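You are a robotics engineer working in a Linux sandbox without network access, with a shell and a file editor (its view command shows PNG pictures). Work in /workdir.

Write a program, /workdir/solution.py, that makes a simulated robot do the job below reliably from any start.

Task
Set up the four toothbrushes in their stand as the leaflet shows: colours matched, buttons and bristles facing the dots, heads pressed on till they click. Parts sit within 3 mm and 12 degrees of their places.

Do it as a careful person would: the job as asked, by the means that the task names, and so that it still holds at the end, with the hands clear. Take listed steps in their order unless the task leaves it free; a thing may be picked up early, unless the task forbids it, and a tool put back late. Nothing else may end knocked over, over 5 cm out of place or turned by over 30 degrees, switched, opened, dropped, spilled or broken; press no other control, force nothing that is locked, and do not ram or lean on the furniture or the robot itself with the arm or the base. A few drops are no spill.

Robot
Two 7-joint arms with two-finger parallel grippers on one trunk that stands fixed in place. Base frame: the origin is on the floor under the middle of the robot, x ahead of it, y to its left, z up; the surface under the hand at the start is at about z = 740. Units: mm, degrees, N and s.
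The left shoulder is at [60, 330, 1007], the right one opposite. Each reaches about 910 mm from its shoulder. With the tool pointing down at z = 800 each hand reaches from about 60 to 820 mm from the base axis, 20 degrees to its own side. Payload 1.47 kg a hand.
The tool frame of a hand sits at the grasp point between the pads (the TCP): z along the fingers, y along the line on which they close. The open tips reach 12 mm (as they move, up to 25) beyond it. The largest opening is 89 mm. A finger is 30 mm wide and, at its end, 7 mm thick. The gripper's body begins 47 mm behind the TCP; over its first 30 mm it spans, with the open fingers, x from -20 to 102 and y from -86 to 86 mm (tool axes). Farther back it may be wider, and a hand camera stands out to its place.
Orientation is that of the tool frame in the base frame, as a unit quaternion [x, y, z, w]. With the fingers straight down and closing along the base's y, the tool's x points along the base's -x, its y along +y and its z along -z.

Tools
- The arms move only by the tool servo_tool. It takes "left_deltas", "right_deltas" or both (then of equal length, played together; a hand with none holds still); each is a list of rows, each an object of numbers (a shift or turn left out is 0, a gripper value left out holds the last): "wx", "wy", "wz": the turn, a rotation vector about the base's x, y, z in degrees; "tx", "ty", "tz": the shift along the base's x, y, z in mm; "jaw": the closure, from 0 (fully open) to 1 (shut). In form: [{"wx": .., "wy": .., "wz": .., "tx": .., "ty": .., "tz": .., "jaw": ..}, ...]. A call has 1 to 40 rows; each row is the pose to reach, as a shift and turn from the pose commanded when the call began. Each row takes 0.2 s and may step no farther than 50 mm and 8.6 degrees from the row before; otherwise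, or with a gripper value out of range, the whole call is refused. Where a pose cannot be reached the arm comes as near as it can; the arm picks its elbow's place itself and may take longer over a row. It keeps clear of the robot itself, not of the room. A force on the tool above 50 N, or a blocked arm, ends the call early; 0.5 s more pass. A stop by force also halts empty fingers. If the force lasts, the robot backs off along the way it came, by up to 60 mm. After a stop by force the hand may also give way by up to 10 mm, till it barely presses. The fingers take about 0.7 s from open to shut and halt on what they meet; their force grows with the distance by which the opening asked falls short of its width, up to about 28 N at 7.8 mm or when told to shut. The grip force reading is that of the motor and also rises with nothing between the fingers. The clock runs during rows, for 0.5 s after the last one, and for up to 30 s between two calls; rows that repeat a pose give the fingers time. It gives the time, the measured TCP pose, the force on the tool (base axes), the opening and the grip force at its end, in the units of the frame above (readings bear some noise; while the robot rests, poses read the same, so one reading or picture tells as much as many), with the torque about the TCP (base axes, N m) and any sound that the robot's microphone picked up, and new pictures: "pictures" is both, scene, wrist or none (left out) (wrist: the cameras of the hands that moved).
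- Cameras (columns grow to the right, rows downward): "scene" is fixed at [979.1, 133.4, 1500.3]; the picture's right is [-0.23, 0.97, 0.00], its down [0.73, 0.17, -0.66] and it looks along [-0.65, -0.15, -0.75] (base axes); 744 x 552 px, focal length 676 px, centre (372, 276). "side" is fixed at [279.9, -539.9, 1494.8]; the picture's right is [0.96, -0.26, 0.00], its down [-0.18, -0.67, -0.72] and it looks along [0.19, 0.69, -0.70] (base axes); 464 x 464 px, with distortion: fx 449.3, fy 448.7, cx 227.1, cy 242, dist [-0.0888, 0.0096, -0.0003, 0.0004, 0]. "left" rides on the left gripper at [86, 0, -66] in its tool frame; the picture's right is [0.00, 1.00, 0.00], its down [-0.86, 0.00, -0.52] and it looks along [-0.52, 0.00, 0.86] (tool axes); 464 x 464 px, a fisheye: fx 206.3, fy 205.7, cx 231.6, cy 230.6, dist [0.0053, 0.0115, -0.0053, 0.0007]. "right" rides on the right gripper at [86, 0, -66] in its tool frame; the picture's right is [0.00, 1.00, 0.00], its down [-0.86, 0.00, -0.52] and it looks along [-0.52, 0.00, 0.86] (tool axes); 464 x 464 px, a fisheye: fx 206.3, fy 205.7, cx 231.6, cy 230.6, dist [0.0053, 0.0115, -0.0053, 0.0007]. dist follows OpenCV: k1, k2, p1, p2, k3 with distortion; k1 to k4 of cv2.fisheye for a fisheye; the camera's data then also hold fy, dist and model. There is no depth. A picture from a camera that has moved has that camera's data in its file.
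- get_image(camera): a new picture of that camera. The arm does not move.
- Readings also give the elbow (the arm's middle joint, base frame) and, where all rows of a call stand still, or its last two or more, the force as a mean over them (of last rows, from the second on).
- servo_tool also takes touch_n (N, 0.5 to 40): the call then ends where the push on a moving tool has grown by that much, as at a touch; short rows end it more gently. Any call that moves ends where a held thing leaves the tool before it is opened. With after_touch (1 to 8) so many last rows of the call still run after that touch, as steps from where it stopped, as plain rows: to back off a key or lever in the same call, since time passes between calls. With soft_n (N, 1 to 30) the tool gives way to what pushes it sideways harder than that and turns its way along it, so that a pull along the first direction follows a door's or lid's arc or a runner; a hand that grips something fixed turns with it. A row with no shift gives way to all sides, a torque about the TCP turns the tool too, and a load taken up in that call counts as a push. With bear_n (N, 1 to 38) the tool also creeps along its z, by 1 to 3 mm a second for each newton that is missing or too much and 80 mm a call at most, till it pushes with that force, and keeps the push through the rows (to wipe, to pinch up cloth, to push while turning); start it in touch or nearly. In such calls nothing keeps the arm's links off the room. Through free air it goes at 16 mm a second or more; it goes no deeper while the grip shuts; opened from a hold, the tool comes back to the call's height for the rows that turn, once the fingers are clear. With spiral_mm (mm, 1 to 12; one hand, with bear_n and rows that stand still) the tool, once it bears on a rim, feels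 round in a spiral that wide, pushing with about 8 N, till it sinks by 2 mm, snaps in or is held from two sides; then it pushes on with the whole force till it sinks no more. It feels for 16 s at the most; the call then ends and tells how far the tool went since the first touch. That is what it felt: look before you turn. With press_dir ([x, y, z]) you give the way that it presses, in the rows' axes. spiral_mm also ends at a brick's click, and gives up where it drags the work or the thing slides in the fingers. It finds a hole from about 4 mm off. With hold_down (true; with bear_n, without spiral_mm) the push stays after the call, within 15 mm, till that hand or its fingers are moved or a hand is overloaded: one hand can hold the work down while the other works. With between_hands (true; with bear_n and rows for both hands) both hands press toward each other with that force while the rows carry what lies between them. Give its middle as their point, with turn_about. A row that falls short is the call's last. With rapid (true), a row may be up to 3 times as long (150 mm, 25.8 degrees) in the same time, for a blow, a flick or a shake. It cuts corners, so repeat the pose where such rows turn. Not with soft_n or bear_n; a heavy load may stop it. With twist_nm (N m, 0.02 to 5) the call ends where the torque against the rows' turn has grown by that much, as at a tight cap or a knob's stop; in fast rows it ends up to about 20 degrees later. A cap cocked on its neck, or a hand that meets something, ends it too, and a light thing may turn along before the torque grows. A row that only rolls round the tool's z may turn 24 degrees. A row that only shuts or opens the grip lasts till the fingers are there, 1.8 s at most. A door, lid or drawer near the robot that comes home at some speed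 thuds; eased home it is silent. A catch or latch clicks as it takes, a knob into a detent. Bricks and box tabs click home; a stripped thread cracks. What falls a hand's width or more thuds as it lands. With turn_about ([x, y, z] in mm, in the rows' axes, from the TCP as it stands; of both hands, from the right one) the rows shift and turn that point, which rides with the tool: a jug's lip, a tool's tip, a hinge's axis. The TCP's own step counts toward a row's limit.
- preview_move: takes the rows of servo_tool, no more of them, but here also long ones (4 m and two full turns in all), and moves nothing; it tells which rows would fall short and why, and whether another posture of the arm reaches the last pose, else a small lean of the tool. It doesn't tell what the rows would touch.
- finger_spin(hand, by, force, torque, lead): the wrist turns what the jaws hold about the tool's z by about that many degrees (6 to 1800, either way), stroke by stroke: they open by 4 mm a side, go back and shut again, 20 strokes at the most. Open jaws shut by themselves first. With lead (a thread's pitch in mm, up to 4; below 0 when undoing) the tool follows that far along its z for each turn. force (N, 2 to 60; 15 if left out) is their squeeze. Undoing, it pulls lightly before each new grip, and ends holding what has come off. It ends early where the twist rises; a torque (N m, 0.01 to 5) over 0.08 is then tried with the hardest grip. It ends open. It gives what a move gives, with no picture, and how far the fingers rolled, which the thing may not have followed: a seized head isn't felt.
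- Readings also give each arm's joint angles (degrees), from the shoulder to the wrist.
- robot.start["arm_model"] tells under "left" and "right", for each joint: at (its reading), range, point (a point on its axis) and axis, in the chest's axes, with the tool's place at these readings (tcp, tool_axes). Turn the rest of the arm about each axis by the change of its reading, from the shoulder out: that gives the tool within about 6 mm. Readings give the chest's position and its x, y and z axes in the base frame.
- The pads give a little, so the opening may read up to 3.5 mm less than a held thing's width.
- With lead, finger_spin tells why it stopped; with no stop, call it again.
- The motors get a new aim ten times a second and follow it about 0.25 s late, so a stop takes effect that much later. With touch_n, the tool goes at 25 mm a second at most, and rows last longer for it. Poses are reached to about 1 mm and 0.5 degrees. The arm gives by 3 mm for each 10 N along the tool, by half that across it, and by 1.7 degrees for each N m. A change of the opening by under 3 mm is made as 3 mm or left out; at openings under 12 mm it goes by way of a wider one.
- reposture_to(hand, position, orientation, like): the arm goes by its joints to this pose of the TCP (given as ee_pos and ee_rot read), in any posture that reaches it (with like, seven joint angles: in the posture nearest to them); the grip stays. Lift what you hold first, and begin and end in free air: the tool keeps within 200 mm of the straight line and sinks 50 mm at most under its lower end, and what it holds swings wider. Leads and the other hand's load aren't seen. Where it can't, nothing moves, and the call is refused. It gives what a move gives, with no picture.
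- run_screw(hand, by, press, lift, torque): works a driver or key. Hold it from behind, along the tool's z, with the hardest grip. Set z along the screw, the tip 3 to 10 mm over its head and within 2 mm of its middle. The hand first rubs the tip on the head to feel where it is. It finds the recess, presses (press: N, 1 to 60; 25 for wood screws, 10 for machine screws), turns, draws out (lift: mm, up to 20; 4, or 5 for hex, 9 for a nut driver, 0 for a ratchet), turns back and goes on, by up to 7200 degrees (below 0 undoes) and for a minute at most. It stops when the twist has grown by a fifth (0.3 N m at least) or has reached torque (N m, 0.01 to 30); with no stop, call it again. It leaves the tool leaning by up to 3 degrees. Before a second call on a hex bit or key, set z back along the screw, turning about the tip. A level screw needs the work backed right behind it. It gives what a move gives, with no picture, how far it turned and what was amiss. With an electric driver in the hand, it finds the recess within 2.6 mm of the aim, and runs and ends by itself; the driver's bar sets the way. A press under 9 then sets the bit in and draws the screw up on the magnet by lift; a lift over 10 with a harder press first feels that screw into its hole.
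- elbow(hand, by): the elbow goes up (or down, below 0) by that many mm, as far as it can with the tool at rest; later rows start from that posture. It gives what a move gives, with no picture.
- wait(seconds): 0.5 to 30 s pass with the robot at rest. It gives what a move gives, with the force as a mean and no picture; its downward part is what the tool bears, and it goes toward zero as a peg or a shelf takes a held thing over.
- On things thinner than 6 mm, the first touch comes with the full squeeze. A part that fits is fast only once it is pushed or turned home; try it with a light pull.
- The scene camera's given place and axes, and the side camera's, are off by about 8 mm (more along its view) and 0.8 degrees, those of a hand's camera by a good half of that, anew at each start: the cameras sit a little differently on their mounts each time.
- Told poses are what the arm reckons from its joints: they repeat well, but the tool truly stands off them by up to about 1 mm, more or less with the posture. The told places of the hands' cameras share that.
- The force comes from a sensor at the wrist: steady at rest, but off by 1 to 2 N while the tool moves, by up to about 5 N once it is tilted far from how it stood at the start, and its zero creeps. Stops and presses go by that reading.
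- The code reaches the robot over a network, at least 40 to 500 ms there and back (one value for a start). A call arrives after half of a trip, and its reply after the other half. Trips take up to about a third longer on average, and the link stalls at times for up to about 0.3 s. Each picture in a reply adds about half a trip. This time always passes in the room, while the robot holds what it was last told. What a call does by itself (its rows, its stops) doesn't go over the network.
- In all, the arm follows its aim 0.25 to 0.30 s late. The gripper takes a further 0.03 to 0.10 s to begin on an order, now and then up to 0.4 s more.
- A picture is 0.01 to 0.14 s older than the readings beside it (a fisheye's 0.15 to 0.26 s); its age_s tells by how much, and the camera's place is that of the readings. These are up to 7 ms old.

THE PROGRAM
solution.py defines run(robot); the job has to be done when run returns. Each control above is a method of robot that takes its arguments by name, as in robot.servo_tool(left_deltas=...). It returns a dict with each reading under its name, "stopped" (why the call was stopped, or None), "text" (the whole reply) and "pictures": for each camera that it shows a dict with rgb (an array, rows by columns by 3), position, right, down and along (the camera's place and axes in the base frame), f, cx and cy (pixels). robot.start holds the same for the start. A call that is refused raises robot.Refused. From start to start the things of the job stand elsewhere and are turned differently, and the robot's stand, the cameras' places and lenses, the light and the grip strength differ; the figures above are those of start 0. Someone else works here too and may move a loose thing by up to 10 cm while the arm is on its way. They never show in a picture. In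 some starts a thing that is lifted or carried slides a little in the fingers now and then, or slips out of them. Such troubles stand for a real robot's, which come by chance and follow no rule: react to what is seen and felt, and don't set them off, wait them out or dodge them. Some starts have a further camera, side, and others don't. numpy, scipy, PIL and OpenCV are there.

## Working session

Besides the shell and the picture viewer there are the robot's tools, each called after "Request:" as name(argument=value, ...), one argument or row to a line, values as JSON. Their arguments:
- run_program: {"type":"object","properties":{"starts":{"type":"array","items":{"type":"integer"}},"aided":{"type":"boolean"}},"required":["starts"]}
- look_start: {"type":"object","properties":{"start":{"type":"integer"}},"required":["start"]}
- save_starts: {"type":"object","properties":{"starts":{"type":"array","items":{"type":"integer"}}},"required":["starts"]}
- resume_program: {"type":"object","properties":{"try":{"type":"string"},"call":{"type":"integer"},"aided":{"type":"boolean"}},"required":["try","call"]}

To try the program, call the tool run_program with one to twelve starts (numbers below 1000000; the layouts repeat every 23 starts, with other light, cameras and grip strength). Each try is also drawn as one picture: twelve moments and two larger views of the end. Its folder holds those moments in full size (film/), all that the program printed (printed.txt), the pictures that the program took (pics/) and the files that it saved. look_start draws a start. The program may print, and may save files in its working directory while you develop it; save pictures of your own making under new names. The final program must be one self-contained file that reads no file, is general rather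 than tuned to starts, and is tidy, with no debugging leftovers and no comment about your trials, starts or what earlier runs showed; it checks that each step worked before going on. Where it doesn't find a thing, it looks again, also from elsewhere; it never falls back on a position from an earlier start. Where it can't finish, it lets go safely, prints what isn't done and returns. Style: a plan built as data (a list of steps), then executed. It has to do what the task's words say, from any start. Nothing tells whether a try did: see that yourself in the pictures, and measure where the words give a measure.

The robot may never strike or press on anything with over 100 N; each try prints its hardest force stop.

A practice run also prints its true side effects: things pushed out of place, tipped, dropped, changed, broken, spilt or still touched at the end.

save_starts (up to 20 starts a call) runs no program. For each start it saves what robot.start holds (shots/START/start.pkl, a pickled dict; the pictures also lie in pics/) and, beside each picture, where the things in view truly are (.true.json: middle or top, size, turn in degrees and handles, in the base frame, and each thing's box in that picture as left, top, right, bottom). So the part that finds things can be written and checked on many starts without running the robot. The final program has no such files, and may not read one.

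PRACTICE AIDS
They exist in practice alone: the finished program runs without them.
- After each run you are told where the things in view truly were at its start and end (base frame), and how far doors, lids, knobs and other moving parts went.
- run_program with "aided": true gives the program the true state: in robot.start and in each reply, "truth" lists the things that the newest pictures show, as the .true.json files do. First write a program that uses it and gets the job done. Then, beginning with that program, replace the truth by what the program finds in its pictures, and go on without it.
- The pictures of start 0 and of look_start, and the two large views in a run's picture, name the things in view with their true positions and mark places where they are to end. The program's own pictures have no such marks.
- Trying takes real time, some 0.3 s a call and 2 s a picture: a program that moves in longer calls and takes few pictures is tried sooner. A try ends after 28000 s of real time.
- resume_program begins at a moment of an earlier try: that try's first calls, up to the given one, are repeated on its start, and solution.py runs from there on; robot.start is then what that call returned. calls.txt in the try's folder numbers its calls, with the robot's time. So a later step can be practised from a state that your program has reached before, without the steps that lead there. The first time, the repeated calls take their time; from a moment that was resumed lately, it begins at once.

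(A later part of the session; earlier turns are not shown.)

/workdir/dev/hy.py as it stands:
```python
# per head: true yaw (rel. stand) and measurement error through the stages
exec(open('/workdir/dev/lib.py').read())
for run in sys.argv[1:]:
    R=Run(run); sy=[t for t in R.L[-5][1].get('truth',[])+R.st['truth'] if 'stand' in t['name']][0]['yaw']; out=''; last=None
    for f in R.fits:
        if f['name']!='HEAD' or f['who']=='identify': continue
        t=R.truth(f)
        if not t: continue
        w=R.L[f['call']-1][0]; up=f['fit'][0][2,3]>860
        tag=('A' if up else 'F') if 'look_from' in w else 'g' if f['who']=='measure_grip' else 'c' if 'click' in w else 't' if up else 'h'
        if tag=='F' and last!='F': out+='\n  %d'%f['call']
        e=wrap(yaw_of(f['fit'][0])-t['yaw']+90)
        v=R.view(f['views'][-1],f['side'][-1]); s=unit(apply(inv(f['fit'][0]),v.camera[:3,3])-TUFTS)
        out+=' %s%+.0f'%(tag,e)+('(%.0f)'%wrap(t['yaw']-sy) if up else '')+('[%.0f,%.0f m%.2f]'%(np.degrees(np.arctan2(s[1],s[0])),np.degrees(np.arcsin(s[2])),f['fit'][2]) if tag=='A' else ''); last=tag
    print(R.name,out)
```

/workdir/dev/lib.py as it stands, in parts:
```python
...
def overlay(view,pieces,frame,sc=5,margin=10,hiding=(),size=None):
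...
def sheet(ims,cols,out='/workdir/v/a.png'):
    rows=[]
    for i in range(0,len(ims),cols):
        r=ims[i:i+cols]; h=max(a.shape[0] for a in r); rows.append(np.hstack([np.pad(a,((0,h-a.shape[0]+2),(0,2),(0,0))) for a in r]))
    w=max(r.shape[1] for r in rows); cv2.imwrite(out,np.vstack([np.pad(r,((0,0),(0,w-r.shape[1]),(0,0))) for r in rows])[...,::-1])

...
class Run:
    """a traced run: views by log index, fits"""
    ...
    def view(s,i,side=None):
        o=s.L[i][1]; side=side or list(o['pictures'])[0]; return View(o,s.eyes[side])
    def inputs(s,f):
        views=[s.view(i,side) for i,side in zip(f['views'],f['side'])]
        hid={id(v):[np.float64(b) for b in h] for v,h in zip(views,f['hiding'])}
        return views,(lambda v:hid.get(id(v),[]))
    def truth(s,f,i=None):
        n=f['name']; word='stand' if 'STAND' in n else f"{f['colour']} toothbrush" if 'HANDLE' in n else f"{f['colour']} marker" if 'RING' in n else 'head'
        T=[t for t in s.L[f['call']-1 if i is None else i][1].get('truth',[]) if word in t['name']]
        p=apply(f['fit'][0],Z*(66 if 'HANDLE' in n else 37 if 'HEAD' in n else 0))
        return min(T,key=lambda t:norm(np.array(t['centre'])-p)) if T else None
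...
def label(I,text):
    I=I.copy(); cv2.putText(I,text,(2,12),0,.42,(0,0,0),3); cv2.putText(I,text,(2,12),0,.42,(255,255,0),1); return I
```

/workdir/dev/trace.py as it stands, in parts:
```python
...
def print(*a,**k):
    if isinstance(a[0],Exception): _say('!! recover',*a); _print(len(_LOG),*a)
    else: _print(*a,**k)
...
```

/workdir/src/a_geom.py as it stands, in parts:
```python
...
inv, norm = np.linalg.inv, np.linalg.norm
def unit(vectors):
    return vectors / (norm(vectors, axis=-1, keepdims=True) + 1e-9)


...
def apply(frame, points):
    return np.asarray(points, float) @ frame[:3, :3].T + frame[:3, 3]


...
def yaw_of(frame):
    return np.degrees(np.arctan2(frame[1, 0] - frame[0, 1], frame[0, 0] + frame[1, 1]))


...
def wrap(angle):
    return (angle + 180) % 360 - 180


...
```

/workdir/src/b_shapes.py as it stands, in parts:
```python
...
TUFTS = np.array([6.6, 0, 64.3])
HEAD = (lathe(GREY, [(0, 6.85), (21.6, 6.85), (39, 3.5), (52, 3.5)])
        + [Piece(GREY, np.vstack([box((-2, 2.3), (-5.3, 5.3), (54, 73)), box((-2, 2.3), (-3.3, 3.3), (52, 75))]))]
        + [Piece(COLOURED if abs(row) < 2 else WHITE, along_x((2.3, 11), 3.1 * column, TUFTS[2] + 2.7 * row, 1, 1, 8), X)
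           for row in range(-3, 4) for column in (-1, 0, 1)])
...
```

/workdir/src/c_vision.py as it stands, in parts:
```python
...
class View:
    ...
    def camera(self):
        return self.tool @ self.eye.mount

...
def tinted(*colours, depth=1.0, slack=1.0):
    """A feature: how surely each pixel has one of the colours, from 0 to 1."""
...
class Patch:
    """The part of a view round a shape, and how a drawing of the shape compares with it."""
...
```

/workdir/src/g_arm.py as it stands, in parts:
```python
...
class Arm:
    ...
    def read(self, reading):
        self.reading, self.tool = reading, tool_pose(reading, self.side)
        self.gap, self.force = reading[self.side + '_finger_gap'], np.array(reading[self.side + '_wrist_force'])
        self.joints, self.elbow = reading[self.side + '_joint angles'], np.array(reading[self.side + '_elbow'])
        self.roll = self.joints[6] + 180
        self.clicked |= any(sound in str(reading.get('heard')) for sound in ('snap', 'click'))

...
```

```bash
cd /workdir && cat src/b_shapes.py src/c_vision.py
```

```text
# -------------------------------------------------------------------------------- the products

COLOURS = ('blue', 'pink', 'green', 'yellow')
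# hue, tolerance of the hue, and the saturations over which a pixel comes to count
HUES = dict(blue=(215, 20, .28, .48), pink=(338, 26, .14, .34), green=(132, 28, .15, .38),
            yellow=(46, 12, .42, .60), teal=(183, 17, .15, .42))
COLOURED, WHITE, GREY, UNSURE = range(4)

STAND_SIZE = (68, 208, 36)
SLOTS = (-78, -26, 26, 78)                  # along the stand's y
DOTS = np.array([(20, y, 0) for y in SLOTS], float)
HOLES = np.array([(-6, y, 0) for y in SLOTS], float)
DOT_RADIUS, HOLE_DEPTH, BOARD_HEIGHT = 6.75, 26, 12
HOLE_PLAY = 13                              # how far a handle can turn either way in its oval hole
SHOULDER, COLLAR_TOP, SHAFT_TOP, RING_HEIGHT, HEAD_HEIGHT = 104, 112, 132, 8, 75

# A convex piece of a shape; one with a facing sits on the side of the body that faces that way.
Piece = namedtuple('Piece', 'label points facing', defaults=[None])


def oval(z, half_y, half_x=None, count=24):
    angle = np.arange(count) * 2 * np.pi / count
    return np.c_[(half_x or half_y) * np.cos(angle), half_y * np.sin(angle), np.full(count, z)]


def lathe(label, profile, flat=1.0):
    ovals = [oval(z, radius, radius * flat) for z, radius in profile]
    return [Piece(label, np.vstack(pair)) for pair in zip(ovals, ovals[1:])]


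def box(xs, ys, zs):
    return np.array(list(itertools.product(xs, ys, zs)), float)


def outline(pieces):
    return np.vstack([piece.points for piece in pieces])


def along_x(xs, y, z, half_y, half_z, count=10):
    """An oval rod that points out of the front."""
    rim = oval(0, half_y, half_z, count)[:, [2, 1, 0]]
    return np.vstack([rim + (x, y, z) for x in xs])


STAND_TOP = ([Piece(GREY, oval(0, 15.5, 12.5) + hole) for hole in HOLES]
             + [Piece(COLOURED, oval(0, DOT_RADIUS) + mark) for mark in DOTS])
STAND_BLOCKS = [box((-34, 34), (y - 26, y + 26), (-36, 0)) for y in SLOTS]
STAND_BALLS = np.array([(x, y, -4, 4) for x in np.linspace(-30, 30, 6) for y in np.linspace(-100, 100, 18)])
HANDLE_PROFILE = [(0, 12.8), (26, 12.8), (50, 13.7), (72, 13.8), (90, 13.2), (100, 12.5), (104.5, 11)]
BUTTON = np.array([12.5, 0, 75])
HANDLE_TOP = (lathe(WHITE, [(104.5, 5.8), (COLLAR_TOP, 5.8)]) + lathe(GREY, [(COLLAR_TOP, 2.4), (SHAFT_TOP, 2.4)])
              + [Piece(WHITE, along_x((11, BUTTON[0]), 0, BUTTON[2], 5.4, 7.5, 16), X)])
HANDLE = lathe(COLOURED, HANDLE_PROFILE, .81) + HANDLE_TOP
RING = [Piece(COLOURED, np.vstack([oval(0, 8.7), oval(RING_HEIGHT, 8.7)])),
        Piece(UNSURE, oval(RING_HEIGHT, 5.5), Z), Piece(UNSURE, oval(0, 5.5), -Z)]
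SEATED_HANDLE = HANDLE[1:]
RINGED_HANDLE = (SEATED_HANDLE[:-3] + lathe(COLOURED, [(SHOULDER, 8.7), (COLLAR_TOP, 8.7)])
                 + [Piece(WHITE, oval(COLLAR_TOP, 5.8))] + HANDLE_TOP[1:])
TUFTS = np.array([6.6, 0, 64.3])
HEAD = (lathe(GREY, [(0, 6.85), (21.6, 6.85), (39, 3.5), (52, 3.5)])
        + [Piece(GREY, np.vstack([box((-2, 2.3), (-5.3, 5.3), (54, 73)), box((-2, 2.3), (-3.3, 3.3), (52, 75))]))]
        + [Piece(COLOURED if abs(row) < 2 else WHITE, along_x((2.3, 11), 3.1 * column, TUFTS[2] + 2.7 * row, 1, 1, 8), X)
           for row in range(-3, 4) for column in (-1, 0, 1)])


def on_axis(heights):
    return np.outer(heights, Z)


def ovals(heights, radius):
    return np.vstack([oval(z, radius, count=8) for z in heights])


def resting(key, rotation, height):
    """A part's pose on a level at 0, with its key point over the origin."""
    frame = pose(Z * height) @ rotation
    frame[:2, 3] = -apply(frame, key)[:2]
    return frame


ON_SIDE = turn(-90 * Y)                     # the front faces up
SPINS = np.arange(0, 360, 15)               # of a grasp about a part's axis; at 0 the camera is in front


class Part:
    """A part, where it is and how far it has got. The subclasses describe the kinds.

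    pieces, body, balls      its shape for drawing, the same without its front, and for keeping clear
    middle, front            the height of its middle, and the point that tells its front
    key, spot, depth         a well coloured point, the radius of its spot and how deep the colour is
    inside, outside          points with and without its colour
    lying, perch             how it may lie once it has fallen, and its foot's height as supplied
    opening, width, release  the gap of the fingers to take it, round it and to leave it
    edges, edge_rise         heights at which the fingers may end, and the rise for each degree of tilt
    spin_costs               how bad each spin of the grasp is
    rise                     how far over a grasp the hand is clear of it
    play_in_hand             how far it is likely to have shifted and turned in the fingers
    seat                     the height of its foot over the stand's top, once in place
    lead, rim                how far over the seat it hangs free, and where it may catch
    play                     how far off the middle it still goes on
    push, stops              the force to push it on with; how far over the seat it is let go or may stop
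    """
    keyed, edge_rise, perch, depth, stages = True, 0, 0, 1, (3, 2, 2, 1, 0)
    least_match, push, stops = .42, 7, (0,)

    def __init__(self, colour):
        self.colour, self.feature = colour, bristled if colour == 'teal' else tinted(colour, depth=self.depth)
        self.pose, self.last_seen = None, np.array([550., 0, 0])
        self.slot, self.done, self.sought = None, set(), False

    def front_in(self, frame, views):
        """Whether the front of the part at a pose would be in sight in any of the views."""
        return self.keyed and any(unit(apply(inv(frame), view.camera[:3, 3]) - self.front)[0] > .33
                                  and view.sample(view.free(), apply(frame, [self.front])) > .9 for view in views)

    def shows(self, found, views):
        """Whether a fit from close by has found the part."""
        return found.match > self.least_match

    def freedom(self, frame, shift, views):
        """How far a pose may be off if its place is good to a shift, and the pivot that this is about."""
        spin = 6 * self.front_in(frame, views)
        if stands(frame):
            lean = .5 * (self.slot is not None)
            return np.array((shift, shift, .7, lean, lean, spin)), pose()
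        upward = np.degrees(np.arctan2(frame[2, 1], frame[2, 0]))
        return np.array((.7, shift, 1.5 * shift, 2 * shift, 2, spin)), upright(Z * self.middle, upward)

    def lowest(self, frame):
        return apply(frame, outline(self.pieces))[:, 2].min()

    def lose(self):
        if self.pose is not None:
            self.last_seen = self.pose[:3, 3]
        self.pose, self.slot, self.done, self.sought = None, None, set(), False

    def __str__(self):
        return f'{self.colour} {type(self).__name__.lower()}'


class Handle(Part):
    pieces, body, middle, key, spot = HANDLE, lathe(COLOURED, HANDLE_PROFILE, .95) + HANDLE_TOP[:2], 66, 50 * Z, 12
    balls = np.array([(0, 0, z, 14) for z in range(12, 100, 10)] + [(0, 0, 106, 8), (0, 0, 119, 4), (0, 0, 128, 4)])
    inside, outside = on_axis(range(8, 100, 12)), [ovals((20, 50, 80), 26), on_axis((-12, 122))]
    lying = [resting(z * Z, ON_SIDE, 11) for z in range(10, 100, 8)]
    opening, width, release, edges, edge_rise, rise = 50, 27, 39, (87,), .1, 62
    spin_costs = np.where(SPINS % 90, np.inf, .3 * (SPINS > 0))
    play_in_hand = (1, 0, 1, 0, 0, 0)
    seat, lead, rim, play = -HOLE_DEPTH, HOLE_DEPTH, HOLE_DEPTH, 1.5
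    front = BUTTON


class Ring(Part):
    pieces, body, middle, key, spot, depth = RING, RING, 4, 5 * Z, 13, .8
    balls = np.array([(0, 0, 4, 9.5)])
    inside, outside = ovals((3, 7), 7.3), [ovals((4,), 17), on_axis((25, 35, 45))]
    lying, perch = [resting(4 * Z, ON_SIDE, 8.7)], 8
    opening, width, release, edges, edge_rise, rise, keyed = 35, 17.3, 27, (1,), 1 / 16, 58, False
    play_in_hand = (1, .4, .4, 0, 0, 0)
    seat, lead, rim, play = SHOULDER - HOLE_DEPTH, SHAFT_TOP - SHOULDER, RING_HEIGHT, 1.1


class Head(Part):
    pieces, body, middle, key, spot, depth = HEAD, HEAD[:3], 30, TUFTS, 6, .45
    balls = np.array([(0, 0, z, 7) for z in (6, 15, 24)] + [(0, 0, z, 5) for z in (33, 41, 49)]
                     + [(4, 0, z, 9) for z in (59, 68)])
    inside, outside = box((4, 9), (-2.5, 2.5), (62, 66)), [ovals((64,), 22)]
    lying = [resting(TUFTS, ON_SIDE @ turn(Z * roll), 6.85) for roll in (-100, -50, 0, 50, 100)]
    opening, width, release, edges, rise = 35, 13.7, 30, (9, 13, 16), 80
    spin_costs = np.interp(abs(wrap(SPINS)), (15, 30, 45, 135, 150, 180), (0, .5, 8, 8, 1.5, 1))  # bristles off the pads
    play_in_hand = (1, .4, .4, .7, 1, 3)
    seat, lead, rim, play = COLLAR_TOP - HOLE_DEPTH, SHAFT_TOP - COLLAR_TOP, SHAFT_TOP - COLLAR_TOP, .7
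    least_match, stages, push, stops, front = .3, (0, 0, 0, 0), 16, (8, 13.5), TUFTS

    def shows(self, found, views):
        return found.sharp > .4 and (found.match > self.least_match or not self.front_in(found.pose, views))
# ------------------------------------------------------------------------------------- pictures

FULL_GAP = 88.9


def tip_reach(gap):
    """How far the fingertips stand beyond the TCP at an opening."""
    return np.sqrt(55 ** 2 - (35.5 - (FULL_GAP - gap) / 2) ** 2) - 30


def gripper_boxes(gap):
    """The gripper as boxes (low corner, high corner) in the tool frame; the fingers come first."""
    half, tip = gap / 2, tip_reach(gap)
    finger = [((-15, half, tip - 12), (15, half + 7.8, tip)),
              ((-15, half, tip - 40), (15, half + 13.6, tip - 12)),
              ((-16, half + 3, tip - 52), (16, half + 23, tip - 36)),
              ((-17, min(half + 3, 12), -75), (17, half + 34, tip - 52))]
    mirrored = [((a[0], -b[1], a[2]), (b[0], -a[1], b[2])) for a, b in finger]
    body = [((-17, -half - 52, -75), (17, half + 52, -40)), ((-22, -54, -75), (38, 54, -47)), ((-42, -64, -250), (42, 64, -75)),
            ((-66, -24, -140), (-40, 24, -82)), ((38, -20, -100), (110, 20, -47))]
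    return np.array(finger + mirrored + body, float)


def tool_pose(reading, side):
    return pose(reading[side + '_ee_pos'], Rotation.from_quat(reading[side + '_ee_rot']).as_matrix())


def told_axes(picture):
    u, _, v = np.linalg.svd(np.c_[picture['right'], picture['down'], picture['along']])
    return u @ v


class Eye:
    """What is known of a hand's camera: its pose on the tool and its colour cast."""

    def __init__(self, start, side):
        picture = start['pictures'][side]
        self.side = side
        self.told = inv(tool_pose(start, side)) @ pose(picture['position'], told_axes(picture))
        self.mount = self.told.copy()
        self.gain = np.ones(3, np.float32)


class View:
    """One picture of a hand's fisheye camera."""

    def __init__(self, reading, eye):
        self.held = []                      # the outline of what the hand holds
        self.eye, self.picture = eye, reading['pictures'][eye.side]
        self.tool = pose(reading[eye.side + '_ee_pos'], told_axes(self.picture) @ eye.told[:3, :3].T)
        self.gap = reading[eye.side + '_finger_gap']
        self.size = self.picture['rgb'].shape[1::-1]

    @property
    def camera(self):
        return self.tool @ self.eye.mount

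    @property
    def rgb(self):
        return self.picture['rgb'] * self.eye.gain

    def project(self, points):
        camera, lens = self.camera, self.picture
        q = (np.asarray(points, float) - camera[:3, 3]) @ camera[:3, :3]
        radius = np.hypot(q[..., 0], q[..., 1]) + 1e-9
        angle = np.minimum(np.arctan2(radius, q[..., 2]), 1.5)
        scale = angle * np.polyval([*lens['dist'][::-1], 1], angle ** 2) / radius
        return q[..., :2] * scale[..., None] * (lens['f'], lens['fy']) + (lens['cx'], lens['cy'])

    def sample(self, image, points):
        """The image's values at points in the room; 0 outside the picture."""
        uv = self.project(points).astype(np.float32)
        flat = uv.reshape(-1, 2)
        flat = np.vstack([flat, np.zeros((-len(flat) % 256, 2), np.float32)]).reshape(-1, 256, 2)
        values = cv2.remap(image, flat, None, cv2.INTER_LINEAR).reshape(-1, *image.shape[2:])
        return values[:uv.size // 2].reshape(uv.shape[:-1] + image.shape[2:])

    def shade(self, mask, points):
        """Mark the outline of a convex body in a mask; its edges bend with the lens."""
        pairs = (points[:, None, None] + (points[None, :, None] - points[:, None, None])
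                 * np.array([0, .25, .5])[:, None]).reshape(-1, 3) if len(points) < 12 else points
        cv2.fillConvexPoly(mask, cv2.convexHull(np.round(self.project(pairs)).astype(np.int32)), 1)

    def free(self, hiding=()):
        """1 where the picture shows the room, 0 on the gripper, the rim and the hiding bodies."""
        mask = np.ones(self.size[::-1], np.uint8)
        cv2.circle(mask, (round(self.picture['cx']), round(self.picture['cy'])), min(self.size) // 2 - 6, 0, -1)
        mask[int(self.project(apply(self.tool, (38, 0, -45)))[1]):] = 1
        for low, high in gripper_boxes(self.gap)[:8]:
            self.shade(mask, apply(self.tool, box(*zip(low, high))))
        for points in hiding:
            self.shade(mask, points)
        return 1 - cv2.dilate(mask, np.ones((3, 3), np.uint8)).astype(np.float32)


def blur(image, sigma):
    return cv2.GaussianBlur(image, (0, 0), sigma)


def tinted(*colours, depth=1.0, slack=1.0):
    """A feature: how surely each pixel has one of the colours, from 0 to 1."""
    def feature(rgb):
        hue, saturation, value = cv2.split(cv2.cvtColor(blur(rgb, .6) / 255, cv2.COLOR_RGB2HSV))
        return np.max([ramp(abs(wrap(hue - centre)) / slack, width, .6 * width) * ramp(saturation / depth, low, high)
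                       for centre, width, low, high in map(HUES.get, colours)], 0) * ramp(value, .05, .12)
    return feature


def printed(*colours):
    """A feature for marks printed on white: their colours against the lightest that is near."""
    tint = tinted(*colours, depth=.55, slack=1.8)
    return lambda rgb: tint(255 * rgb / (cv2.dilate(blur(rgb, 1), np.ones((25, 25), np.uint8)) + 5))


def bristled(rgb):
    """A feature: the teal of the tufts, judged against the whitest that is near."""
    white = blur(rgb * (rgb.min(-1, keepdims=True) / 255 + .05) ** 8, 4) + 1e-12
    return tinted('teal', depth=.45, slack=1.3)(rgb * white.mean(-1, keepdims=True) / white)


def pale(rgb):
    """A feature: how far each pixel stands out white from what lies round it."""
    least = np.clip(rgb.min(-1), 0, 255).astype(np.uint8)
    return ramp(blur(least.astype(np.float32), .7) / (cv2.medianBlur(least, 51) + 5.), 1, 1.25)


# ------------------------------------------------------------- fitting a shape to the pictures

FINE = 5                                    # drawing resolution, in steps per pixel
Fit = namedtuple('Fit', 'pose spread match sharp')


class Patch:
    """The part of a view round a shape, and how a drawing of the shape compares with it."""

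    def __init__(self, view, pieces, frame, feature, hiding, margin):
        self.view = view
        uv = view.project(apply(frame, outline(pieces)))
        self.low = np.clip(np.floor(uv.min(0)) - margin, 0, view.size).astype(int)
        high = np.clip(np.ceil(uv.max(0)) + margin, 0, view.size).astype(int)
        window = np.s_[self.low[1]:high[1], self.low[0]:high[0]]
        rgb = view.rgb[window]
        self.free = view.free(hiding(view))[window] if hiding else np.ones(rgb.shape[:2], np.float32)
        self.light = rgb ** 2 / 300
        self.usable = self.free.sum() > 200 and min(self.free.shape) > 8
        if self.usable:
            self.colour = feature(rgb)
        self.pixels_per_mm = view.picture['f'] / norm(view.camera[:3, 3] - apply(frame, pieces[-1].points[0]))
        self.order = self.back_to_front(pieces, frame)

    def back_to_front(self, pieces, frame):
        sights = apply(inv(frame), self.view.camera[:3, 3]) - [piece.points.mean(0) for piece in pieces]
        facing = [0 if piece.facing is None else np.sign(sight @ piece.facing - .02)
                  for piece, sight in zip(pieces, unit(sights))]
        return np.lexsort((-norm(sights, axis=1), facing))

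    def draw(self, pieces, frame, sigma):
        """The share of each label in each pixel, the background last."""
        height, width = self.free.shape
        canvas = np.zeros((height * FINE, width * FINE, 4), np.uint8)
        uv = self.view.project(apply(frame, outline(pieces)))
        uv = np.round(((uv - self.low + .5) * FINE - .5) * 16).astype(np.int32)
        outlines = np.split(uv, np.cumsum([len(piece.points) for piece in pieces]))
        for index in self.order:
            ink = [255 * (label == pieces[index].label) for label in range(4)]
            cv2.fillConvexPoly(canvas, cv2.convexHull(outlines[index]), ink, shift=4)
        share = blur(cv2.resize(canvas, (width, height), interpolation=cv2.INTER_AREA) / np.float32(255), sigma)
        return np.dstack([share, 1 - share.sum(-1)])

    def compare(self, share, coarse):
        """Each label's local colour, the picture, and the weight of each pixel."""
        sigma = max(coarse, .01)
        weight = self.free * ramp(share[..., UNSURE], .25, .02)
        rgb = blur(self.light, sigma)
        colours = np.zeros(share.shape + (4,), np.float32)
        for label in range(5):
            pure = (weight * share[..., label] ** 4)[..., None]
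            mean = (pure * rgb).sum((0, 1)) / (pure.sum() + 1e-6)
            local = blur(np.dstack([pure * rgb, pure]), 2 + coarse)
            colours[..., label, :3] = (local[..., :3] + 1e-3 * mean) / (local[..., 3:] + 1e-3)
        vivid = 250 if coarse else 0
        colours[..., COLOURED, 3] = vivid
        seen = np.dstack([rgb, vivid * blur(self.colour, sigma)])
        expected = np.einsum('hwl,hwlc->hwc', share, colours)
        contrast = 2 * np.einsum('hwl,hwl->hw', share, ((colours - expected[:, :, None]) ** 2).sum(-1))
        contrast /= 1.02 - (share ** 2).sum(-1)
        error = seen - expected
        noise = 3 + .4 * expected[..., :3].sum(-1) + .015 * contrast + (.1 if coarse else .6) * (error ** 2).sum(-1)
        return colours, error, weight / noise / 12

    def equations(self, drawing, steps, coarse):
        """Normal equations for the unknowns of drawing(change) -> (pieces, frame)."""
        coarse, steps = coarse * self.pixels_per_mm, steps * (1 + coarse)
        sigma = np.hypot(.75, coarse)
        colours, error, weight = self.compare(self.draw(*drawing(0 * steps), sigma), coarse)
        slopes = []
        for step in np.diag(steps):
            change = self.draw(*drawing(step), sigma) - self.draw(*drawing(-step), sigma)
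            slopes.append(np.einsum('hwl,hwlc->hwc', change, colours).ravel() / (2 * step.sum()))
        slopes = np.array(slopes)
        weighted = slopes * np.repeat(weight.ravel(), 4)
        return weighted @ slopes.T, weighted @ error.ravel()

    def misfit(self, pieces, frame):
        """How much of the picture a drawing leaves unexplained."""
        self.order = self.back_to_front(pieces, frame)
        error = self.compare(self.draw(pieces, frame, .9), .5)[1]
        return (self.free * np.log1p((error ** 2).sum(-1) / 1500)).sum()

    def agreement(self, pieces, frame):
        """Counts of pixels, each with its total: coloured as drawn, coloured just outside the
        drawing, and along the outline with the step in brightness that the drawing has."""
        share = self.draw(pieces, frame, .75)
        weight = self.free * (1 - share[..., UNSURE])
        inside = weight * share[..., COLOURED] ** 2
        fringe = weight * (blur(share[..., COLOURED], 2.5) > .1) * (share[..., COLOURED] < .1)
        drawn, seen = np.gradient(share[..., -1]), np.gradient(np.log(blur(self.light, .5) + 10), axis=(0, 1))
        edge = weight * np.hypot(*drawn)
        across = norm(drawn[0][..., None] * seen[0] + drawn[1][..., None] * seen[1], axis=-1) / (np.hypot(*drawn) + 1e-6)
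        sharp = ramp(across / (np.hypot(*norm(seen, axis=-1)) + .04), .4, .7)
        return [((total * hit).sum(), total.sum()) for total, hit in
                ((inside, self.colour), (fringe, self.colour), (edge, sharp))]


def fit(pieces, feature, guess, views, doubt, hiding=lambda view: (), stages=(2, 2, 1, .5, 0, 0, 0, 0), pivot=pose()):
    """The pose near a guess at which a drawing of the pieces best explains the views.

    doubt gives the guess's uncertainty as three shifts and three turns of the frame pivot, which
    rides on the shape; what has 0 stays fixed. stages are the blurs, in mm, to work through.
    match tells how well the colours agree and sharp how much of the outline shows, up to 1.
    """
    doubt = np.array(doubt, float)
    loose = doubt > 0

    def moved(values):
        change = np.zeros(6)
        change[loose] = values
        return guess @ pivot @ pose(change[:3]) @ turn(change[3:]) @ inv(pivot)

    patches = [Patch(view, pieces, guess, feature, hiding, 10 + 5 * stages[0]) for view in views]
    patches = [patch for patch in patches if patch.usable]
    extent = np.abs(apply(inv(pivot), outline(pieces))).max(0)
    levers = np.array([max(extent[1:]), max(extent[::2]), max(extent[:2])])
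    steps = np.r_[.4, .4, .4, np.degrees(.5 / levers)][loose]
    values = np.zeros(loose.sum())
    for coarse in stages:
        information, pull = np.diag(doubt[loose] ** -2), -values / doubt[loose] ** 2
        for patch in patches:
            more = patch.equations(lambda step: (pieces, moved(values + step)), steps, coarse)
            information, pull = information + more[0], pull + more[1]
        values = values + 1.3 * np.linalg.solve(information, pull)
    spread = np.zeros(6)
    spread[loose] = np.sqrt(np.diag(inv(information)))
    hits, totals = sum((np.array(patch.agreement(pieces, moved(values))) for patch in patches), np.zeros((3, 2))).T
    coloured, spill, sharp = hits / (totals + 5)
    return Fit(moved(values), spread, coloured - spill, sharp)


def fit_body(part, guess, views, shift, hiding):
    """A part's pose from one that may be off by a shift, leaving its spin aside."""
    doubt, pivot = part.freedom(guess, shift, [])
    return fit(part.body, part.feature, guess, views, doubt, hiding, part.stages, pivot).pose


def fit_part(part, guess, views, shift, hiding):
    """A part's fit from a pose that is nearly right."""
    doubt, pivot = part.freedom(guess, shift, views)
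    return fit(part.pieces, part.feature, guess, views, doubt, hiding, (1.5, 1, .5, 0, 0, 0), pivot)


def best_spin(part, frame, views, hiding):
    """A part's pose, spun about its axis to where a drawing of it best explains the views."""
    patches = [Patch(view, part.pieces, frame, part.feature, hiding, 24) for view in views]
    step = 180 if isinstance(part, Handle) and not stands(frame) else 15
    return min((frame @ turn(Z * spin) for spin in range(0, 360, step)),
               key=lambda spun: sum(patch.misfit(part.pieces, spun) for patch in patches if patch.usable))


def round_tufts(head, guess, views, hiding):
    """A standing head's pose from where its tufts are; its pale stem may be on any side of them."""
    fits = [fit(HEAD, head.feature, guess @ pose(TUFTS) @ turn(Z * spin) @ pose(-TUFTS), views,
                (2, 2, 0, 0, 0, 20), hiding, (1, 0, 0, 0, 0), pose(TUFTS)) for spin in range(0, 360, 40)]
    return max(fits, key=lambda found: found.sharp + found.match / 2).pose
```

```bash
cd /workdir && cat src/g_arm.py && cat dev/lib.py && python3 dev/hy.py runs/016_start{25,40,42,45}
```

```text
# ---------------------------------------------------------------------------------------- an arm

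ARM_STIFFNESS = 1.3                         # N for each mm by which the aim lies beyond the tool
TOOL_GIVE = .03                             # mm for each N that the readings don't show
LOOKING_GAP = 50                            # the fingers' gap for a close look between them


class Arm:
    """Moves one arm and keeps track of its readings and of what it holds."""

    def __init__(self, robot, side):
        self.robot, self.side, self.eye = robot, side, Eye(robot.start, side)
        self.shoulder = np.add(robot.start['chest position'], robot.start['arm_model'][side]['point'][1])
        self.sign = np.sign(self.shoulder[1])
        self.home = upright((400, 430 * self.sign, 1060), 70 * self.sign) @ DOWN
        self.load = self.grip = None        # the part in the hand, and its pose in the tool frame
        self.held_gap = 0                   # the gap at which it was taken
        self.clicked = False
        self.read(robot.start)
        self.aim = self.tool

    def read(self, reading):
        self.reading, self.tool = reading, tool_pose(reading, self.side)
        self.gap, self.force = reading[self.side + '_finger_gap'], np.array(reading[self.side + '_wrist_force'])
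        self.joints, self.elbow = reading[self.side + '_joint angles'], np.array(reading[self.side + '_elbow'])
        self.roll = self.joints[6] + 180
        self.clicked |= any(sound in str(reading.get('heard')) for sound in ('snap', 'click'))

    @property
    def held(self):
        """The pose of the part in the hand."""
        return self.tool @ self.grip

    @property
    def slack(self):
        return self.reading[self.side + '_gripper_force'] < 3 or 'left the tool' in self.reading['text']

    @property
    def twisted(self):
        """Whether the shoulder has wound itself toward the ends of its joints."""
        return max(abs(self.joints[0]), abs(self.joints[2])) > 120

    def rows(self, tools, gap=None):
        jaw = {} if gap is None else dict(jaw=float(np.clip(1 - gap / FULL_GAP, 0, 1)))
        changes = [np.r_[tool[:3, 3] - self.aim[:3, 3], rotvec(tool @ inv(self.aim))] for tool in tools]
        return [dict(zip(('tx', 'ty', 'tz', 'wx', 'wy', 'wz'), change.tolist()), **jaw) for change in changes]

    def follow(self, tools, gap=None, rest=0, look=False, touch=None):
        """Pass through tool poses and rest for some rows. Tells whether a touch ended the move."""
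        tools = [*tools] + [tools[-1]] * rest
        while tools:
            count = 40 if sum(norm(rotvec(b @ inv(a))) for a, b in zip([self.aim] + tools, tools)) < 170 else 20
            batch, tools = tools[:count], tools[count:]
            options = {self.side + '_deltas': self.rows(batch, gap)}
            if touch:
                options['touch_n'] = touch
            if look and not tools:
                options['pictures'] = 'wrist'
            self.read(self.robot.servo_tool(**options))
            stopped = self.reading['stopped']
            short = differ(self.tool, batch[-1], 3 + norm(self.force), 3 + norm(self.force) / 5)
            self.aim = self.tool if stopped or short else batch[-1]
            if self.load and (self.slack or abs(self.gap - self.held_gap) > 2.2):
                raise Slip(f'the {self.load} has slipped in the fingers')
            if stopped and touch:
                return True
            if stopped or differ(self.aim, batch[-1], 8, 5):
                raise Blocked(f'the {self.side} arm did not get through')
        return False

    def tighten(self):
        """Shut the fingers anew after a slip. Tells whether they still have the part."""
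        load, self.load = self.load, None
        for _ in range(4):
            self.follow([self.aim], gap=0, rest=3)
            if not self.slack:
                break
        if self.gap > 2.5:
            self.load, self.held_gap = load, self.gap
        return self.load is not None

    def move(self, goal, stride=30, **options):
        """Go straight to a nearby pose."""
        first, last = as_stance(self.aim), as_stance(goal)
        last[5] = first[5] + wrap(last[5] - first[5])
        return self.follow(through([first, last], stride), **options)

    def shift(self, change, **options):
        return self.move(pose(change) @ self.aim, **options)

    def raise_elbow(self):
        """Keep the elbow up, where the planning takes it to be."""
        left = unit(np.cross(Z, apply(self.tool, -WRIST_BACK * Z) - self.shoulder))
        for _ in range(4):
            height = self.elbow[2]
            if abs((self.elbow - self.shoulder) @ left) > 75:
                self.read(self.robot.elbow(hand=self.side, by=100))
                self.aim = self.tool
            if self.elbow[2] < height + 1:
                break

    def untwist(self):
        """Take the posture that has the same elbow and the shoulder turned the other way."""
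        swing, lift, twist, *rest = self.joints
        self.read(self.robot.reposture_to(hand=self.side, position=self.reading[self.side + '_ee_pos'],
                                          orientation=self.reading[self.side + '_ee_rot'],
                                          like=[wrap(swing + 180), -lift, wrap(twist + 180), *rest]))
        self.aim = self.tool

    def travel(self, goal, room, gap=None, look=False):
        """Go to a pose by a clear way."""
        self.raise_elbow()
        load = placed(self.grip, self.load.balls) if self.load else None
        corners = choose_way(self, goal, room, max(self.gap, gap or 0), load)[1]
        legs = [through(leg, 42) for leg in zip(corners, corners[1:]) if norm(leg[1] - leg[0]) > .01]
        self.follow([tool for leg in legs for tool in (*leg, leg[-1])] + [goal], gap, rest=2 * look, look=look)
        return self.view() if look else None

    def view(self):
        view = View(self.reading, self.eye)
        if self.load:
            view.held = [apply(view.tool @ self.grip, outline(self.load.pieces))]
        return view

    def home_in(self, goal, heights):
        """Come down in stages over a pose of the tool, making up for the arm's lag.

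        The last stage is the only one that should end at a touch. Tells whether one did.
        """
        lag = (self.aim - self.tool)[:3, 3] * (1, 1, 0)
        for height in heights:
            if self.move(pose(lag + Z * height) @ goal, stride=3, touch=3):
                return True
            lag = lag + (goal - self.tool)[:3, 3] * (.8, .8, 0)
        return False

    def press(self, limit, depth):
        """Push straight down till something clicks, that force is met or that depth; then ease off."""
        start, idle, drift = self.tool, self.force[2], np.zeros(3)
        with contextlib.suppress(Blocked):
            for _ in range(20):
                missing = limit + idle - self.force[2]
                if self.clicked or missing < 0 or start[2, 3] - self.tool[2, 3] > depth:
                    break
                error = (start - self.tool)[:3, 3] * (1, 1, 0)
                drift = .7 * drift + .4 * error
                self.shift(error * .8 + drift - Z * np.clip(missing / ARM_STIFFNESS + .5, 1, 4), stride=2)
        with contextlib.suppress(Blocked):
            self.move(pose(self.tool[:3, 3] + Z * max(0, self.force[2] - idle) * TOOL_GIVE, self.aim[:3, :3]), stride=12)

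    def vantage(self, point, roll, offset, room):
        """A reachable, clear pose that has a point at about that offset in the tool frame."""
        outward = unit((point - self.shoulder) * (1, 1, 0))
        facing = upright(point, np.degrees(np.arctan2(outward[1], outward[0])) + roll * self.sign) @ DOWN
        tool = facing @ pose(np.multiply(offset, (-1, -self.sign, -1)))
        shifts = sorted(itertools.product(range(-200, 400, 20), range(0, 160, 20)), key=lambda s: abs(s[0]) + s[1])
        tools = np.array([pose(Z * up - outward * back) @ tool for back, up in shifts])
        good = (strain(tools, self) < .9) & (room.clearance(tools, FULL_GAP)[0] > 25)
        return tools[good.argmax()]

    def aimed_at(self, point, offsets, side, tilts):
        """Poses that have a point at one of the offsets in the tool frame, and their costs.

        They are cheap if they are upright, easily reached and have the camera on a given side;
        the longer that vector, the more it counts.
        """
        outward = unit(np.cross(point - self.shoulder, Z))
        tools = np.array([pose(point) @ turn(outward * tilt) @ turn(Z * spin) @ DOWN for tilt in tilts for spin in SPINS])
        tools = (tools[:, None] @ np.array([pose(-np.array(offset)) for offset in offsets])).reshape(-1, 4, 4)
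        sights = (tools @ self.eye.mount)[:, :3, 3] - point
        effort, roll = strain(tools, self), posture(tools, self.shoulder)[3]
        cost = 2 * effort ** 2 + abs(roll - self.roll) / 360 + norm(sights, axis=1) / 80 - unit(sights) @ side
        return tools, np.where(effort < 1, cost + (1 + tools[:, 2, 2]) * 10, np.inf)

    def viewpoint(self, point, side, room):
        """A reachable, clear pose from which the camera sees a point from close by, and its cost."""
        offsets = box(range(-120, 61, 30), [0], (60, 95, 130, 170))
        tools, cost = self.aimed_at(point, offsets[offsets @ (1, 0, .5) > -50], 14 * side, range(0, 37, 12))
        for chunk in np.array_split(np.argsort(cost), 60):
            things, floor = room.clearance(tools[chunk], max(self.gap, LOOKING_GAP))
            for index in chunk[(things > 25) & (floor > 60)]:
                if not room.hides((tools[index] @ self.eye.mount)[:3, 3], point):
                    return tools[index], cost[index]
        return None, np.inf
import pickle,glob,sys,time,os
for _f in sorted(glob.glob('/workdir/src/[a-z]_*.py')): exec(compile(open(_f).read(),_f,'exec'),globals())
np.set_printoptions(precision=2,suppress=True,linewidth=200)
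def load(run):
    d=glob.glob(f'/workdir/runs/{run}')[0]
    L=pickle.load(open(d+'/log.pkl','rb'))
    st=pickle.load(open(d+'/start.pkl','rb')) if os.path.exists(d+'/start.pkl') else pickle.load(open('/workdir/shots/0/start.pkl','rb'))
    return st,L
def tpose(t,z=None):
    return upright([*t['centre'][:2],t['foot_top_z'][0] if z is None else z],t['yaw']-90)
def overlay(view,pieces,frame,sc=5,margin=10,hiding=(),size=None):
    p=Patch(view,pieces,frame,tinted("blue"),lambda v:hiding,margin)
    if p.free.size==0: return np.zeros((size or 50,size or 50,3),np.uint8)
    I=cv2.resize(np.clip(np.sqrt(p.light*300),0,255)**.8*255**.2,None,fx=sc,fy=sc,interpolation=cv2.INTER_CUBIC); I=np.clip(I,0,255).astype(np.uint8)
    sh=cv2.resize(p.draw(pieces,frame,.3),None,fx=sc,fy=sc,interpolation=cv2.INTER_CUBIC).argmax(-1).astype(np.uint8)
    e=(sh!=np.roll(sh,1,0))|(sh!=np.roll(sh,1,1)); yy,xx=np.indices(e.shape); e&=((xx//2+yy//2)%2==0)
    I[e]=(255,0,0); f=cv2.resize(p.free,None,fx=sc,fy=sc,interpolation=0); I[(f==0)&((xx+yy)%9==0)]=(0,120,255)
    if size:
        k=size/max(I.shape[:2]); I=cv2.resize(I,None,fx=k,fy=k,interpolation=cv2.INTER_AREA if k<1 else cv2.INTER_CUBIC)
    return I
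def sheet(ims,cols,out='/workdir/v/a.png'):
    rows=[]
    for i in range(0,len(ims),cols):
        r=ims[i:i+cols]; h=max(a.shape[0] for a in r); rows.append(np.hstack([np.pad(a,((0,h-a.shape[0]+2),(0,2),(0,0))) for a in r]))
    w=max(r.shape[1] for r in rows); cv2.imwrite(out,np.vstack([np.pad(r,((0,0),(0,w-r.shape[1]),(0,0))) for r in rows])[...,::-1])

import json
def png_view(run,name,gap=88.8,eye=None):
    side=name.split('_')[1]; j=json.load(open(f'/workdir/runs/{run}/pics/{name}.json')); st=pickle.load(open(f'/workdir/runs/{run}/start.pkl','rb'))
    pic=dict(j); pic['rgb']=cv2.imread(f'/workdir/runs/{run}/pics/{name}.png')[...,::-1].copy(); e=eye or Eye(st,side)
    T=pose(pic['position'],told_axes(pic))@inv(e.told)
    return View({'pictures':{side:pic},side+'_ee_pos':T[:3,3],side+'_finger_gap':gap},e)

class Run:
    """a traced run: views by log index, fits"""
    def __init__(s,run):
        s.dir=glob.glob(f'/workdir/runs/{run}')[0]; s.name=os.path.basename(s.dir); s.st,s.L=load(run); s.D=pickle.load(open(s.dir+'/fits.pkl','rb')); s.fits=s.D['fits']
        s.eyes={}
        for side,(m,g) in s.D['eyes'].items():
            e=Eye(s.st,side); e.mount=m; e.gain=g; s.eyes[side]=e
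    def view(s,i,side=None):
        o=s.L[i][1]; side=side or list(o['pictures'])[0]; return View(o,s.eyes[side])
    def inputs(s,f):
        views=[s.view(i,side) for i,side in zip(f['views'],f['side'])]
        hid={id(v):[np.float64(b) for b in h] for v,h in zip(views,f['hiding'])}
        return views,(lambda v:hid.get(id(v),[]))
    def truth(s,f,i=None):
        n=f['name']; word='stand' if 'STAND' in n else f"{f['colour']} toothbrush" if 'HANDLE' in n else f"{f['colour']} marker" if 'RING' in n else 'head'
        T=[t for t in s.L[f['call']-1 if i is None else i][1].get('truth',[]) if word in t['name']]
        p=apply(f['fit'][0],Z*(66 if 'HANDLE' in n else 37 if 'HEAD' in n else 0))
        return min(T,key=lambda t:norm(np.array(t['centre'])-p)) if T else None
def feat(f):
    n=f['name']; return printed(*COLOURS) if 'STAND' in n else (Handle if 'HANDLE' in n else Ring if 'RING' in n else Head)(f['colour']).feature
def label(I,text):
    I=I.copy(); cv2.putText(I,text,(2,12),0,.42,(0,0,0),3); cv2.putText(I,text,(2,12),0,.42,(255,255,0),1); return ITraceback (most recent call last):
  File "/workdir/dev/hy.py", line 4, in <module>
    R=Run(run); sy=[t for t in R.L[-5][1].get('truth',[])+R.st['truth'] if 'stand' in t['name']][0]['yaw']; out=''; last=None
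  File "<string>", line 37, in __init__
IndexError: list index out of range
```

```bash
cd /workdir && python3 dev/hy.py 016_start25 016_start40 016_start42 016_start45; ls runs | sed 's/_start.*//' | sort | uniq -c; df -h /workdir | tail -1
```

```text
016_start25 
  133 F-1 h-1 h-1 g-1(1) g-0(1) A-0(2)[-17,50 m0.77] c-2(2)
  167 F-1 h-1 h-1 g-2(1) g-2(3) A-2(2)[10,43 m0.71] c-4(2)
  203 F+0 h+0 h-1 g-1(1) g-1(1) A-6(1)[3,42 m0.61] c-4(1)
  235 F-1 h-0 h+2 g+1(-2) g+1(-1) A+6(-1)[-6,47 m0.70] c-1(-1)
016_start40 
  132 F+0 h+1 h+1 g-3(4) g-4(4) A-1(4)[-12,46 m0.75] c-2(4)
  167 F-3 h-3 h-3 g-4(4) g-3(5) A-10(3)[8,45 m0.80] t-10(3) t-10(3) A-6(10)[-4,45 m0.83] c-3(10)
  209 F+0 h+0 h-0 g-1(1) g-1(1) A-3(2)[5,46 m0.78] c-0(2)
  244 F-3 h-2 h-3 g+1(3) g-1(0) A-5(0)[9,45 m0.70] c-1(0)
016_start42 
  154 F-2 h-2 h-1 g+2(1) g+1(-2) A-1(0)[-8,44 m0.80] c-6(0)
  186 F-2 h-2 h-2 g-3(1) g-4(3) A+0(3)[-12,43 m0.83] c-1(3)
  222 F+2 h-5 h-1 g-1(1) g-0(1) A-2(0)[-6,44 m0.79] c-3(0)
  255 F-5 h-5 h-5 g-10(10) g-10(10) A-6(10)[-13,37 m0.80] c-3(10)
016_start45 
  147 F-1 h-1 h-1 g+1(1) g+0(-1) A+1(1)[-13,46 m0.78] c-0(1)
  179 F-0 h-0 h-0 g-2(2) g-2(2) A+1(0)[-12,38 m0.65] c-1(0)
  215 F+1 h+1 h+1 g+2(0) g+1(-1) A-6(-1)[9,37 m0.74] t-6(-1) t-6(-1) A-12(6)[8,37 m0.69] t-12(6) t-12(6) A-10(13)[-1,37 m0.66] c-2(13)
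  270 F+2 h+2 h+2 g+4(-1) g+5(-5) A+1(-5)[5,44 m0.78] c-1(-5)
      1 003
      1 004
      1 005
      1 006
      1 007
      6 008
     12 009
      3 010
      1 011
      1 012
      3 013
      1 014
     12 015
     12 016
/dev/vda        252G  5.5G   76G   7% /
```

```bash
cd /workdir && cat > dev/t4.py <<'EOF'
exec(open('/workdir/dev/lib.py').read())
ims=[]
for run in sys.argv[1:]:
    R=Run(run)
    for f in R.fits:
        if f['name']!='HEAD' or f['who']=='identify': continue
        t=R.truth(f)
        if not t: continue
        w=R.L[f['call']-1][0]; up=f['fit'][0][2,3]>860
        e=wrap(yaw_of(f['fit'][0])-t['yaw']+90)
        if up and 'look_from' in w and abs(e)>=5:
            views,hid=R.inputs(f); v=views[0]
            p=Patch(v,HEAD,f['fit'][0],tinted('blue'),None,6)
            raw=cv2.resize(np.clip(np.sqrt(p.light*300),0,255).astype(np.uint8),None,fx=4,fy=4,interpolation=cv2.INTER_CUBIC)
            ims.append(label(raw,'%s %d e%.0f'%(R.name[-2:],f['call'],e))); ims.append(overlay(v,HEAD,f['fit'][0],sc=4,margin=6))
sheet(ims,8)
EOF
python3 dev/t4.py 016_start25 016_start40 016_start42 016_start45
```

```text
(no output)
```

View /workdir/v/a.png

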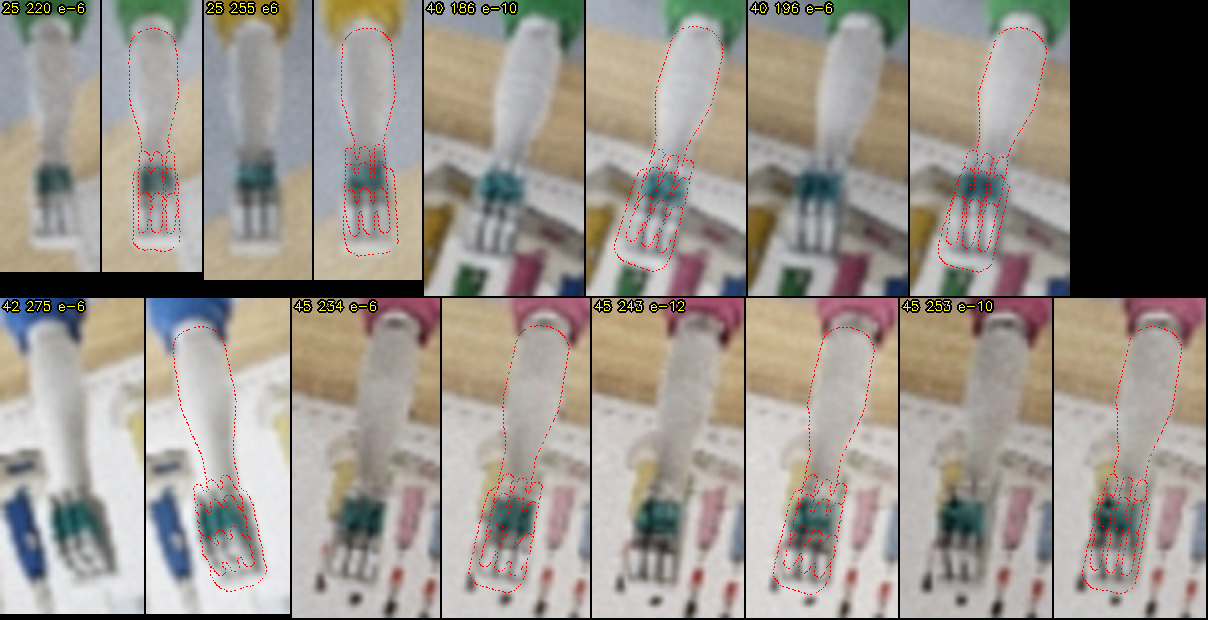

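```bash
cd /workdir && cat > dev/t5.py <<'EOF'
exec(open('/workdir/dev/lib.py').read())
rows=[]
for run in sys.argv[1:]:
    R=Run(os.path.basename(run))
    for f in R.fits:
        if f['name']!='HEAD' or f['who']=='identify': continue
        t=R.truth(f)
        if not t or t['tilt']>3: continue
        w=R.L[f['call']-1][0]; up=f['fit'][0][2,3]>860
        tag=('A' if up else 'F') if 'look_from' in w else 'g' if f['who']=='measure_grip' else 'c' if 'click' in w else 't' if up else 'h'
        e=wrap(yaw_of(f['fit'][0])-t['yaw']+90)
        v=R.view(f['views'][-1],f['side'][-1]); d=apply(inv(f['fit'][0]),v.camera[:3,3])-TUFTS; s=unit(d)
        rows.append((tag,e,np.degrees(np.arctan2(s[1],s[0])),np.degrees(np.arcsin(s[2])),norm(d),f['fit'][1][5],len(f['views']),R.name,f['call']))
pickle.dump(rows,open('/tmp/t5.pkl','wb'))
for tag in 'FhgAtc':
    r=np.array([x[1:7] for x in rows if x[0]==tag and abs(x[1])<25 and x[5]>0])
    if len(r)==0: continue
    print(tag,len(r),'mean %.1f rms %.1f max %.1f'%(r[:,0].mean(),np.sqrt((r[:,0]**2).mean()),abs(r[:,0]).max()),'|az| %.0f el %.0f±%.0f d %.0f±%.0f spread %.1f'%(abs(r[:,1]).mean(),r[:,2].mean(),r[:,2].std(),r[:,3].mean(),r[:,3].std(),r[:,4].mean()))
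    for lo,hi in((0,35),(35,42),(42,48),(48,55),(55,65),(65,90)):
        q=r[(r[:,2]>=lo)&(r[:,2]<hi)]
        if len(q): print('    el',lo,hi,len(q),'mean %.1f rms %.1f max %.1f |az| %.0f d %.0f'%(q[:,0].mean(),np.sqrt((q[:,0]**2).mean()),abs(q[:,0]).max(),abs(q[:,1]).mean(),q[:,3].mean()))
EOF
time python3 dev/t5.py runs/015_* runs/016_*
```

```text
F 88 mean -0.6 rms 2.7 max 12.7 |az| 9 el 50±6 d 165±12 spread 1.4
    el 0 35 2 mean -0.3 rms 2.0 max 2.3 |az| 17 d 195
    el 35 42 1 mean -6.4 rms 6.4 max 6.4 |az| 4 d 166
    el 42 48 37 mean -0.3 rms 1.9 max 5.5 |az| 6 d 172
    el 48 55 25 mean -0.3 rms 1.6 max 3.9 |az| 5 d 167
    el 55 65 23 mean -1.2 rms 4.1 max 12.7 |az| 17 d 147
h 113 mean -0.1 rms 3.5 max 21.6 |az| 35 el 34±20 d 118±25 spread 1.1
    el 0 35 42 mean 0.1 rms 3.9 max 21.6 |az| 37 d 100
    el 35 42 27 mean -0.6 rms 1.7 max 4.7 |az| 31 d 117
    el 42 48 9 mean -1.3 rms 2.4 max 4.4 |az| 30 d 133
    el 48 55 12 mean -1.0 rms 3.2 max 7.4 |az| 45 d 127
    el 55 65 18 mean 1.3 rms 4.9 max 20.4 |az| 32 d 147
    el 65 90 1 mean 0.1 rms 0.1 max 0.1 |az| 32 d 142
g 176 mean -0.8 rms 3.9 max 15.2 |az| 75 el 22±15 d 96±11 spread 2.0
    el 0 35 115 mean -0.6 rms 4.2 max 15.2 |az| 74 d 100
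    el 35 42 33 mean -0.7 rms 3.0 max 9.9 |az| 71 d 86
    el 42 48 10 mean -2.1 rms 3.4 max 7.0 |az| 132 d 87
    el 48 55 8 mean -1.0 rms 1.2 max 1.6 |az| 66 d 81
    el 55 65 2 mean -6.8 rms 6.8 max 6.9 |az| 154 d 83
A 110 mean -1.4 rms 3.6 max 12.6 |az| 10 el 55±9 d 152±15 spread 1.6
    el 35 42 5 mean -6.7 rms 8.1 max 12.5 |az| 9 d 169
    el 42 48 30 mean -1.3 rms 3.3 max 9.6 |az| 9 d 165
    el 48 55 10 mean 0.3 rms 1.2 max 2.7 |az| 8 d 163
    el 55 65 54 mean -1.2 rms 3.4 max 12.6 |az| 11 d 143
    el 65 90 11 mean -1.4 rms 3.3 max 6.3 |az| 18 d 141
t 32 mean -1.1 rms 4.0 max 9.3 |az| 37 el 45±17 d 136±18 spread 1.5
    el 0 35 5 mean 0.2 rms 5.1 max 9.3 |az| 32 d 111
    el 35 42 6 mean -2.0 rms 5.2 max 7.3 |az| 32 d 142
    el 42 48 6 mean -3.8 rms 5.4 max 9.0 |az| 28 d 137
    el 48 55 7 mean 0.4 rms 2.2 max 4.2 |az| 57 d 136
    el 55 65 6 mean -0.9 rms 1.6 max 2.8 |az| 35 d 149
    el 65 90 2 mean 0.2 rms 0.4 max 0.6 |az| 36 d 144
c 132 mean -0.8 rms 2.2 max 6.2 |az| 12 el 54±4 d 144±6 spread 1.4
    el 42 48 13 mean -0.4 rms 1.9 max 3.6 |az| 11 d 139
    el 48 55 67 mean -1.6 rms 2.7 max 6.2 |az| 17 d 144
    el 55 65 48 mean -0.1 rms 1.3 max 4.3 |az| 5 d 146
    el 65 90 4 mean 1.6 rms 2.0 max 3.5 |az| 13 d 146
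real	0m2.452s
user	0m1.428s
sys	0m1.119s
```

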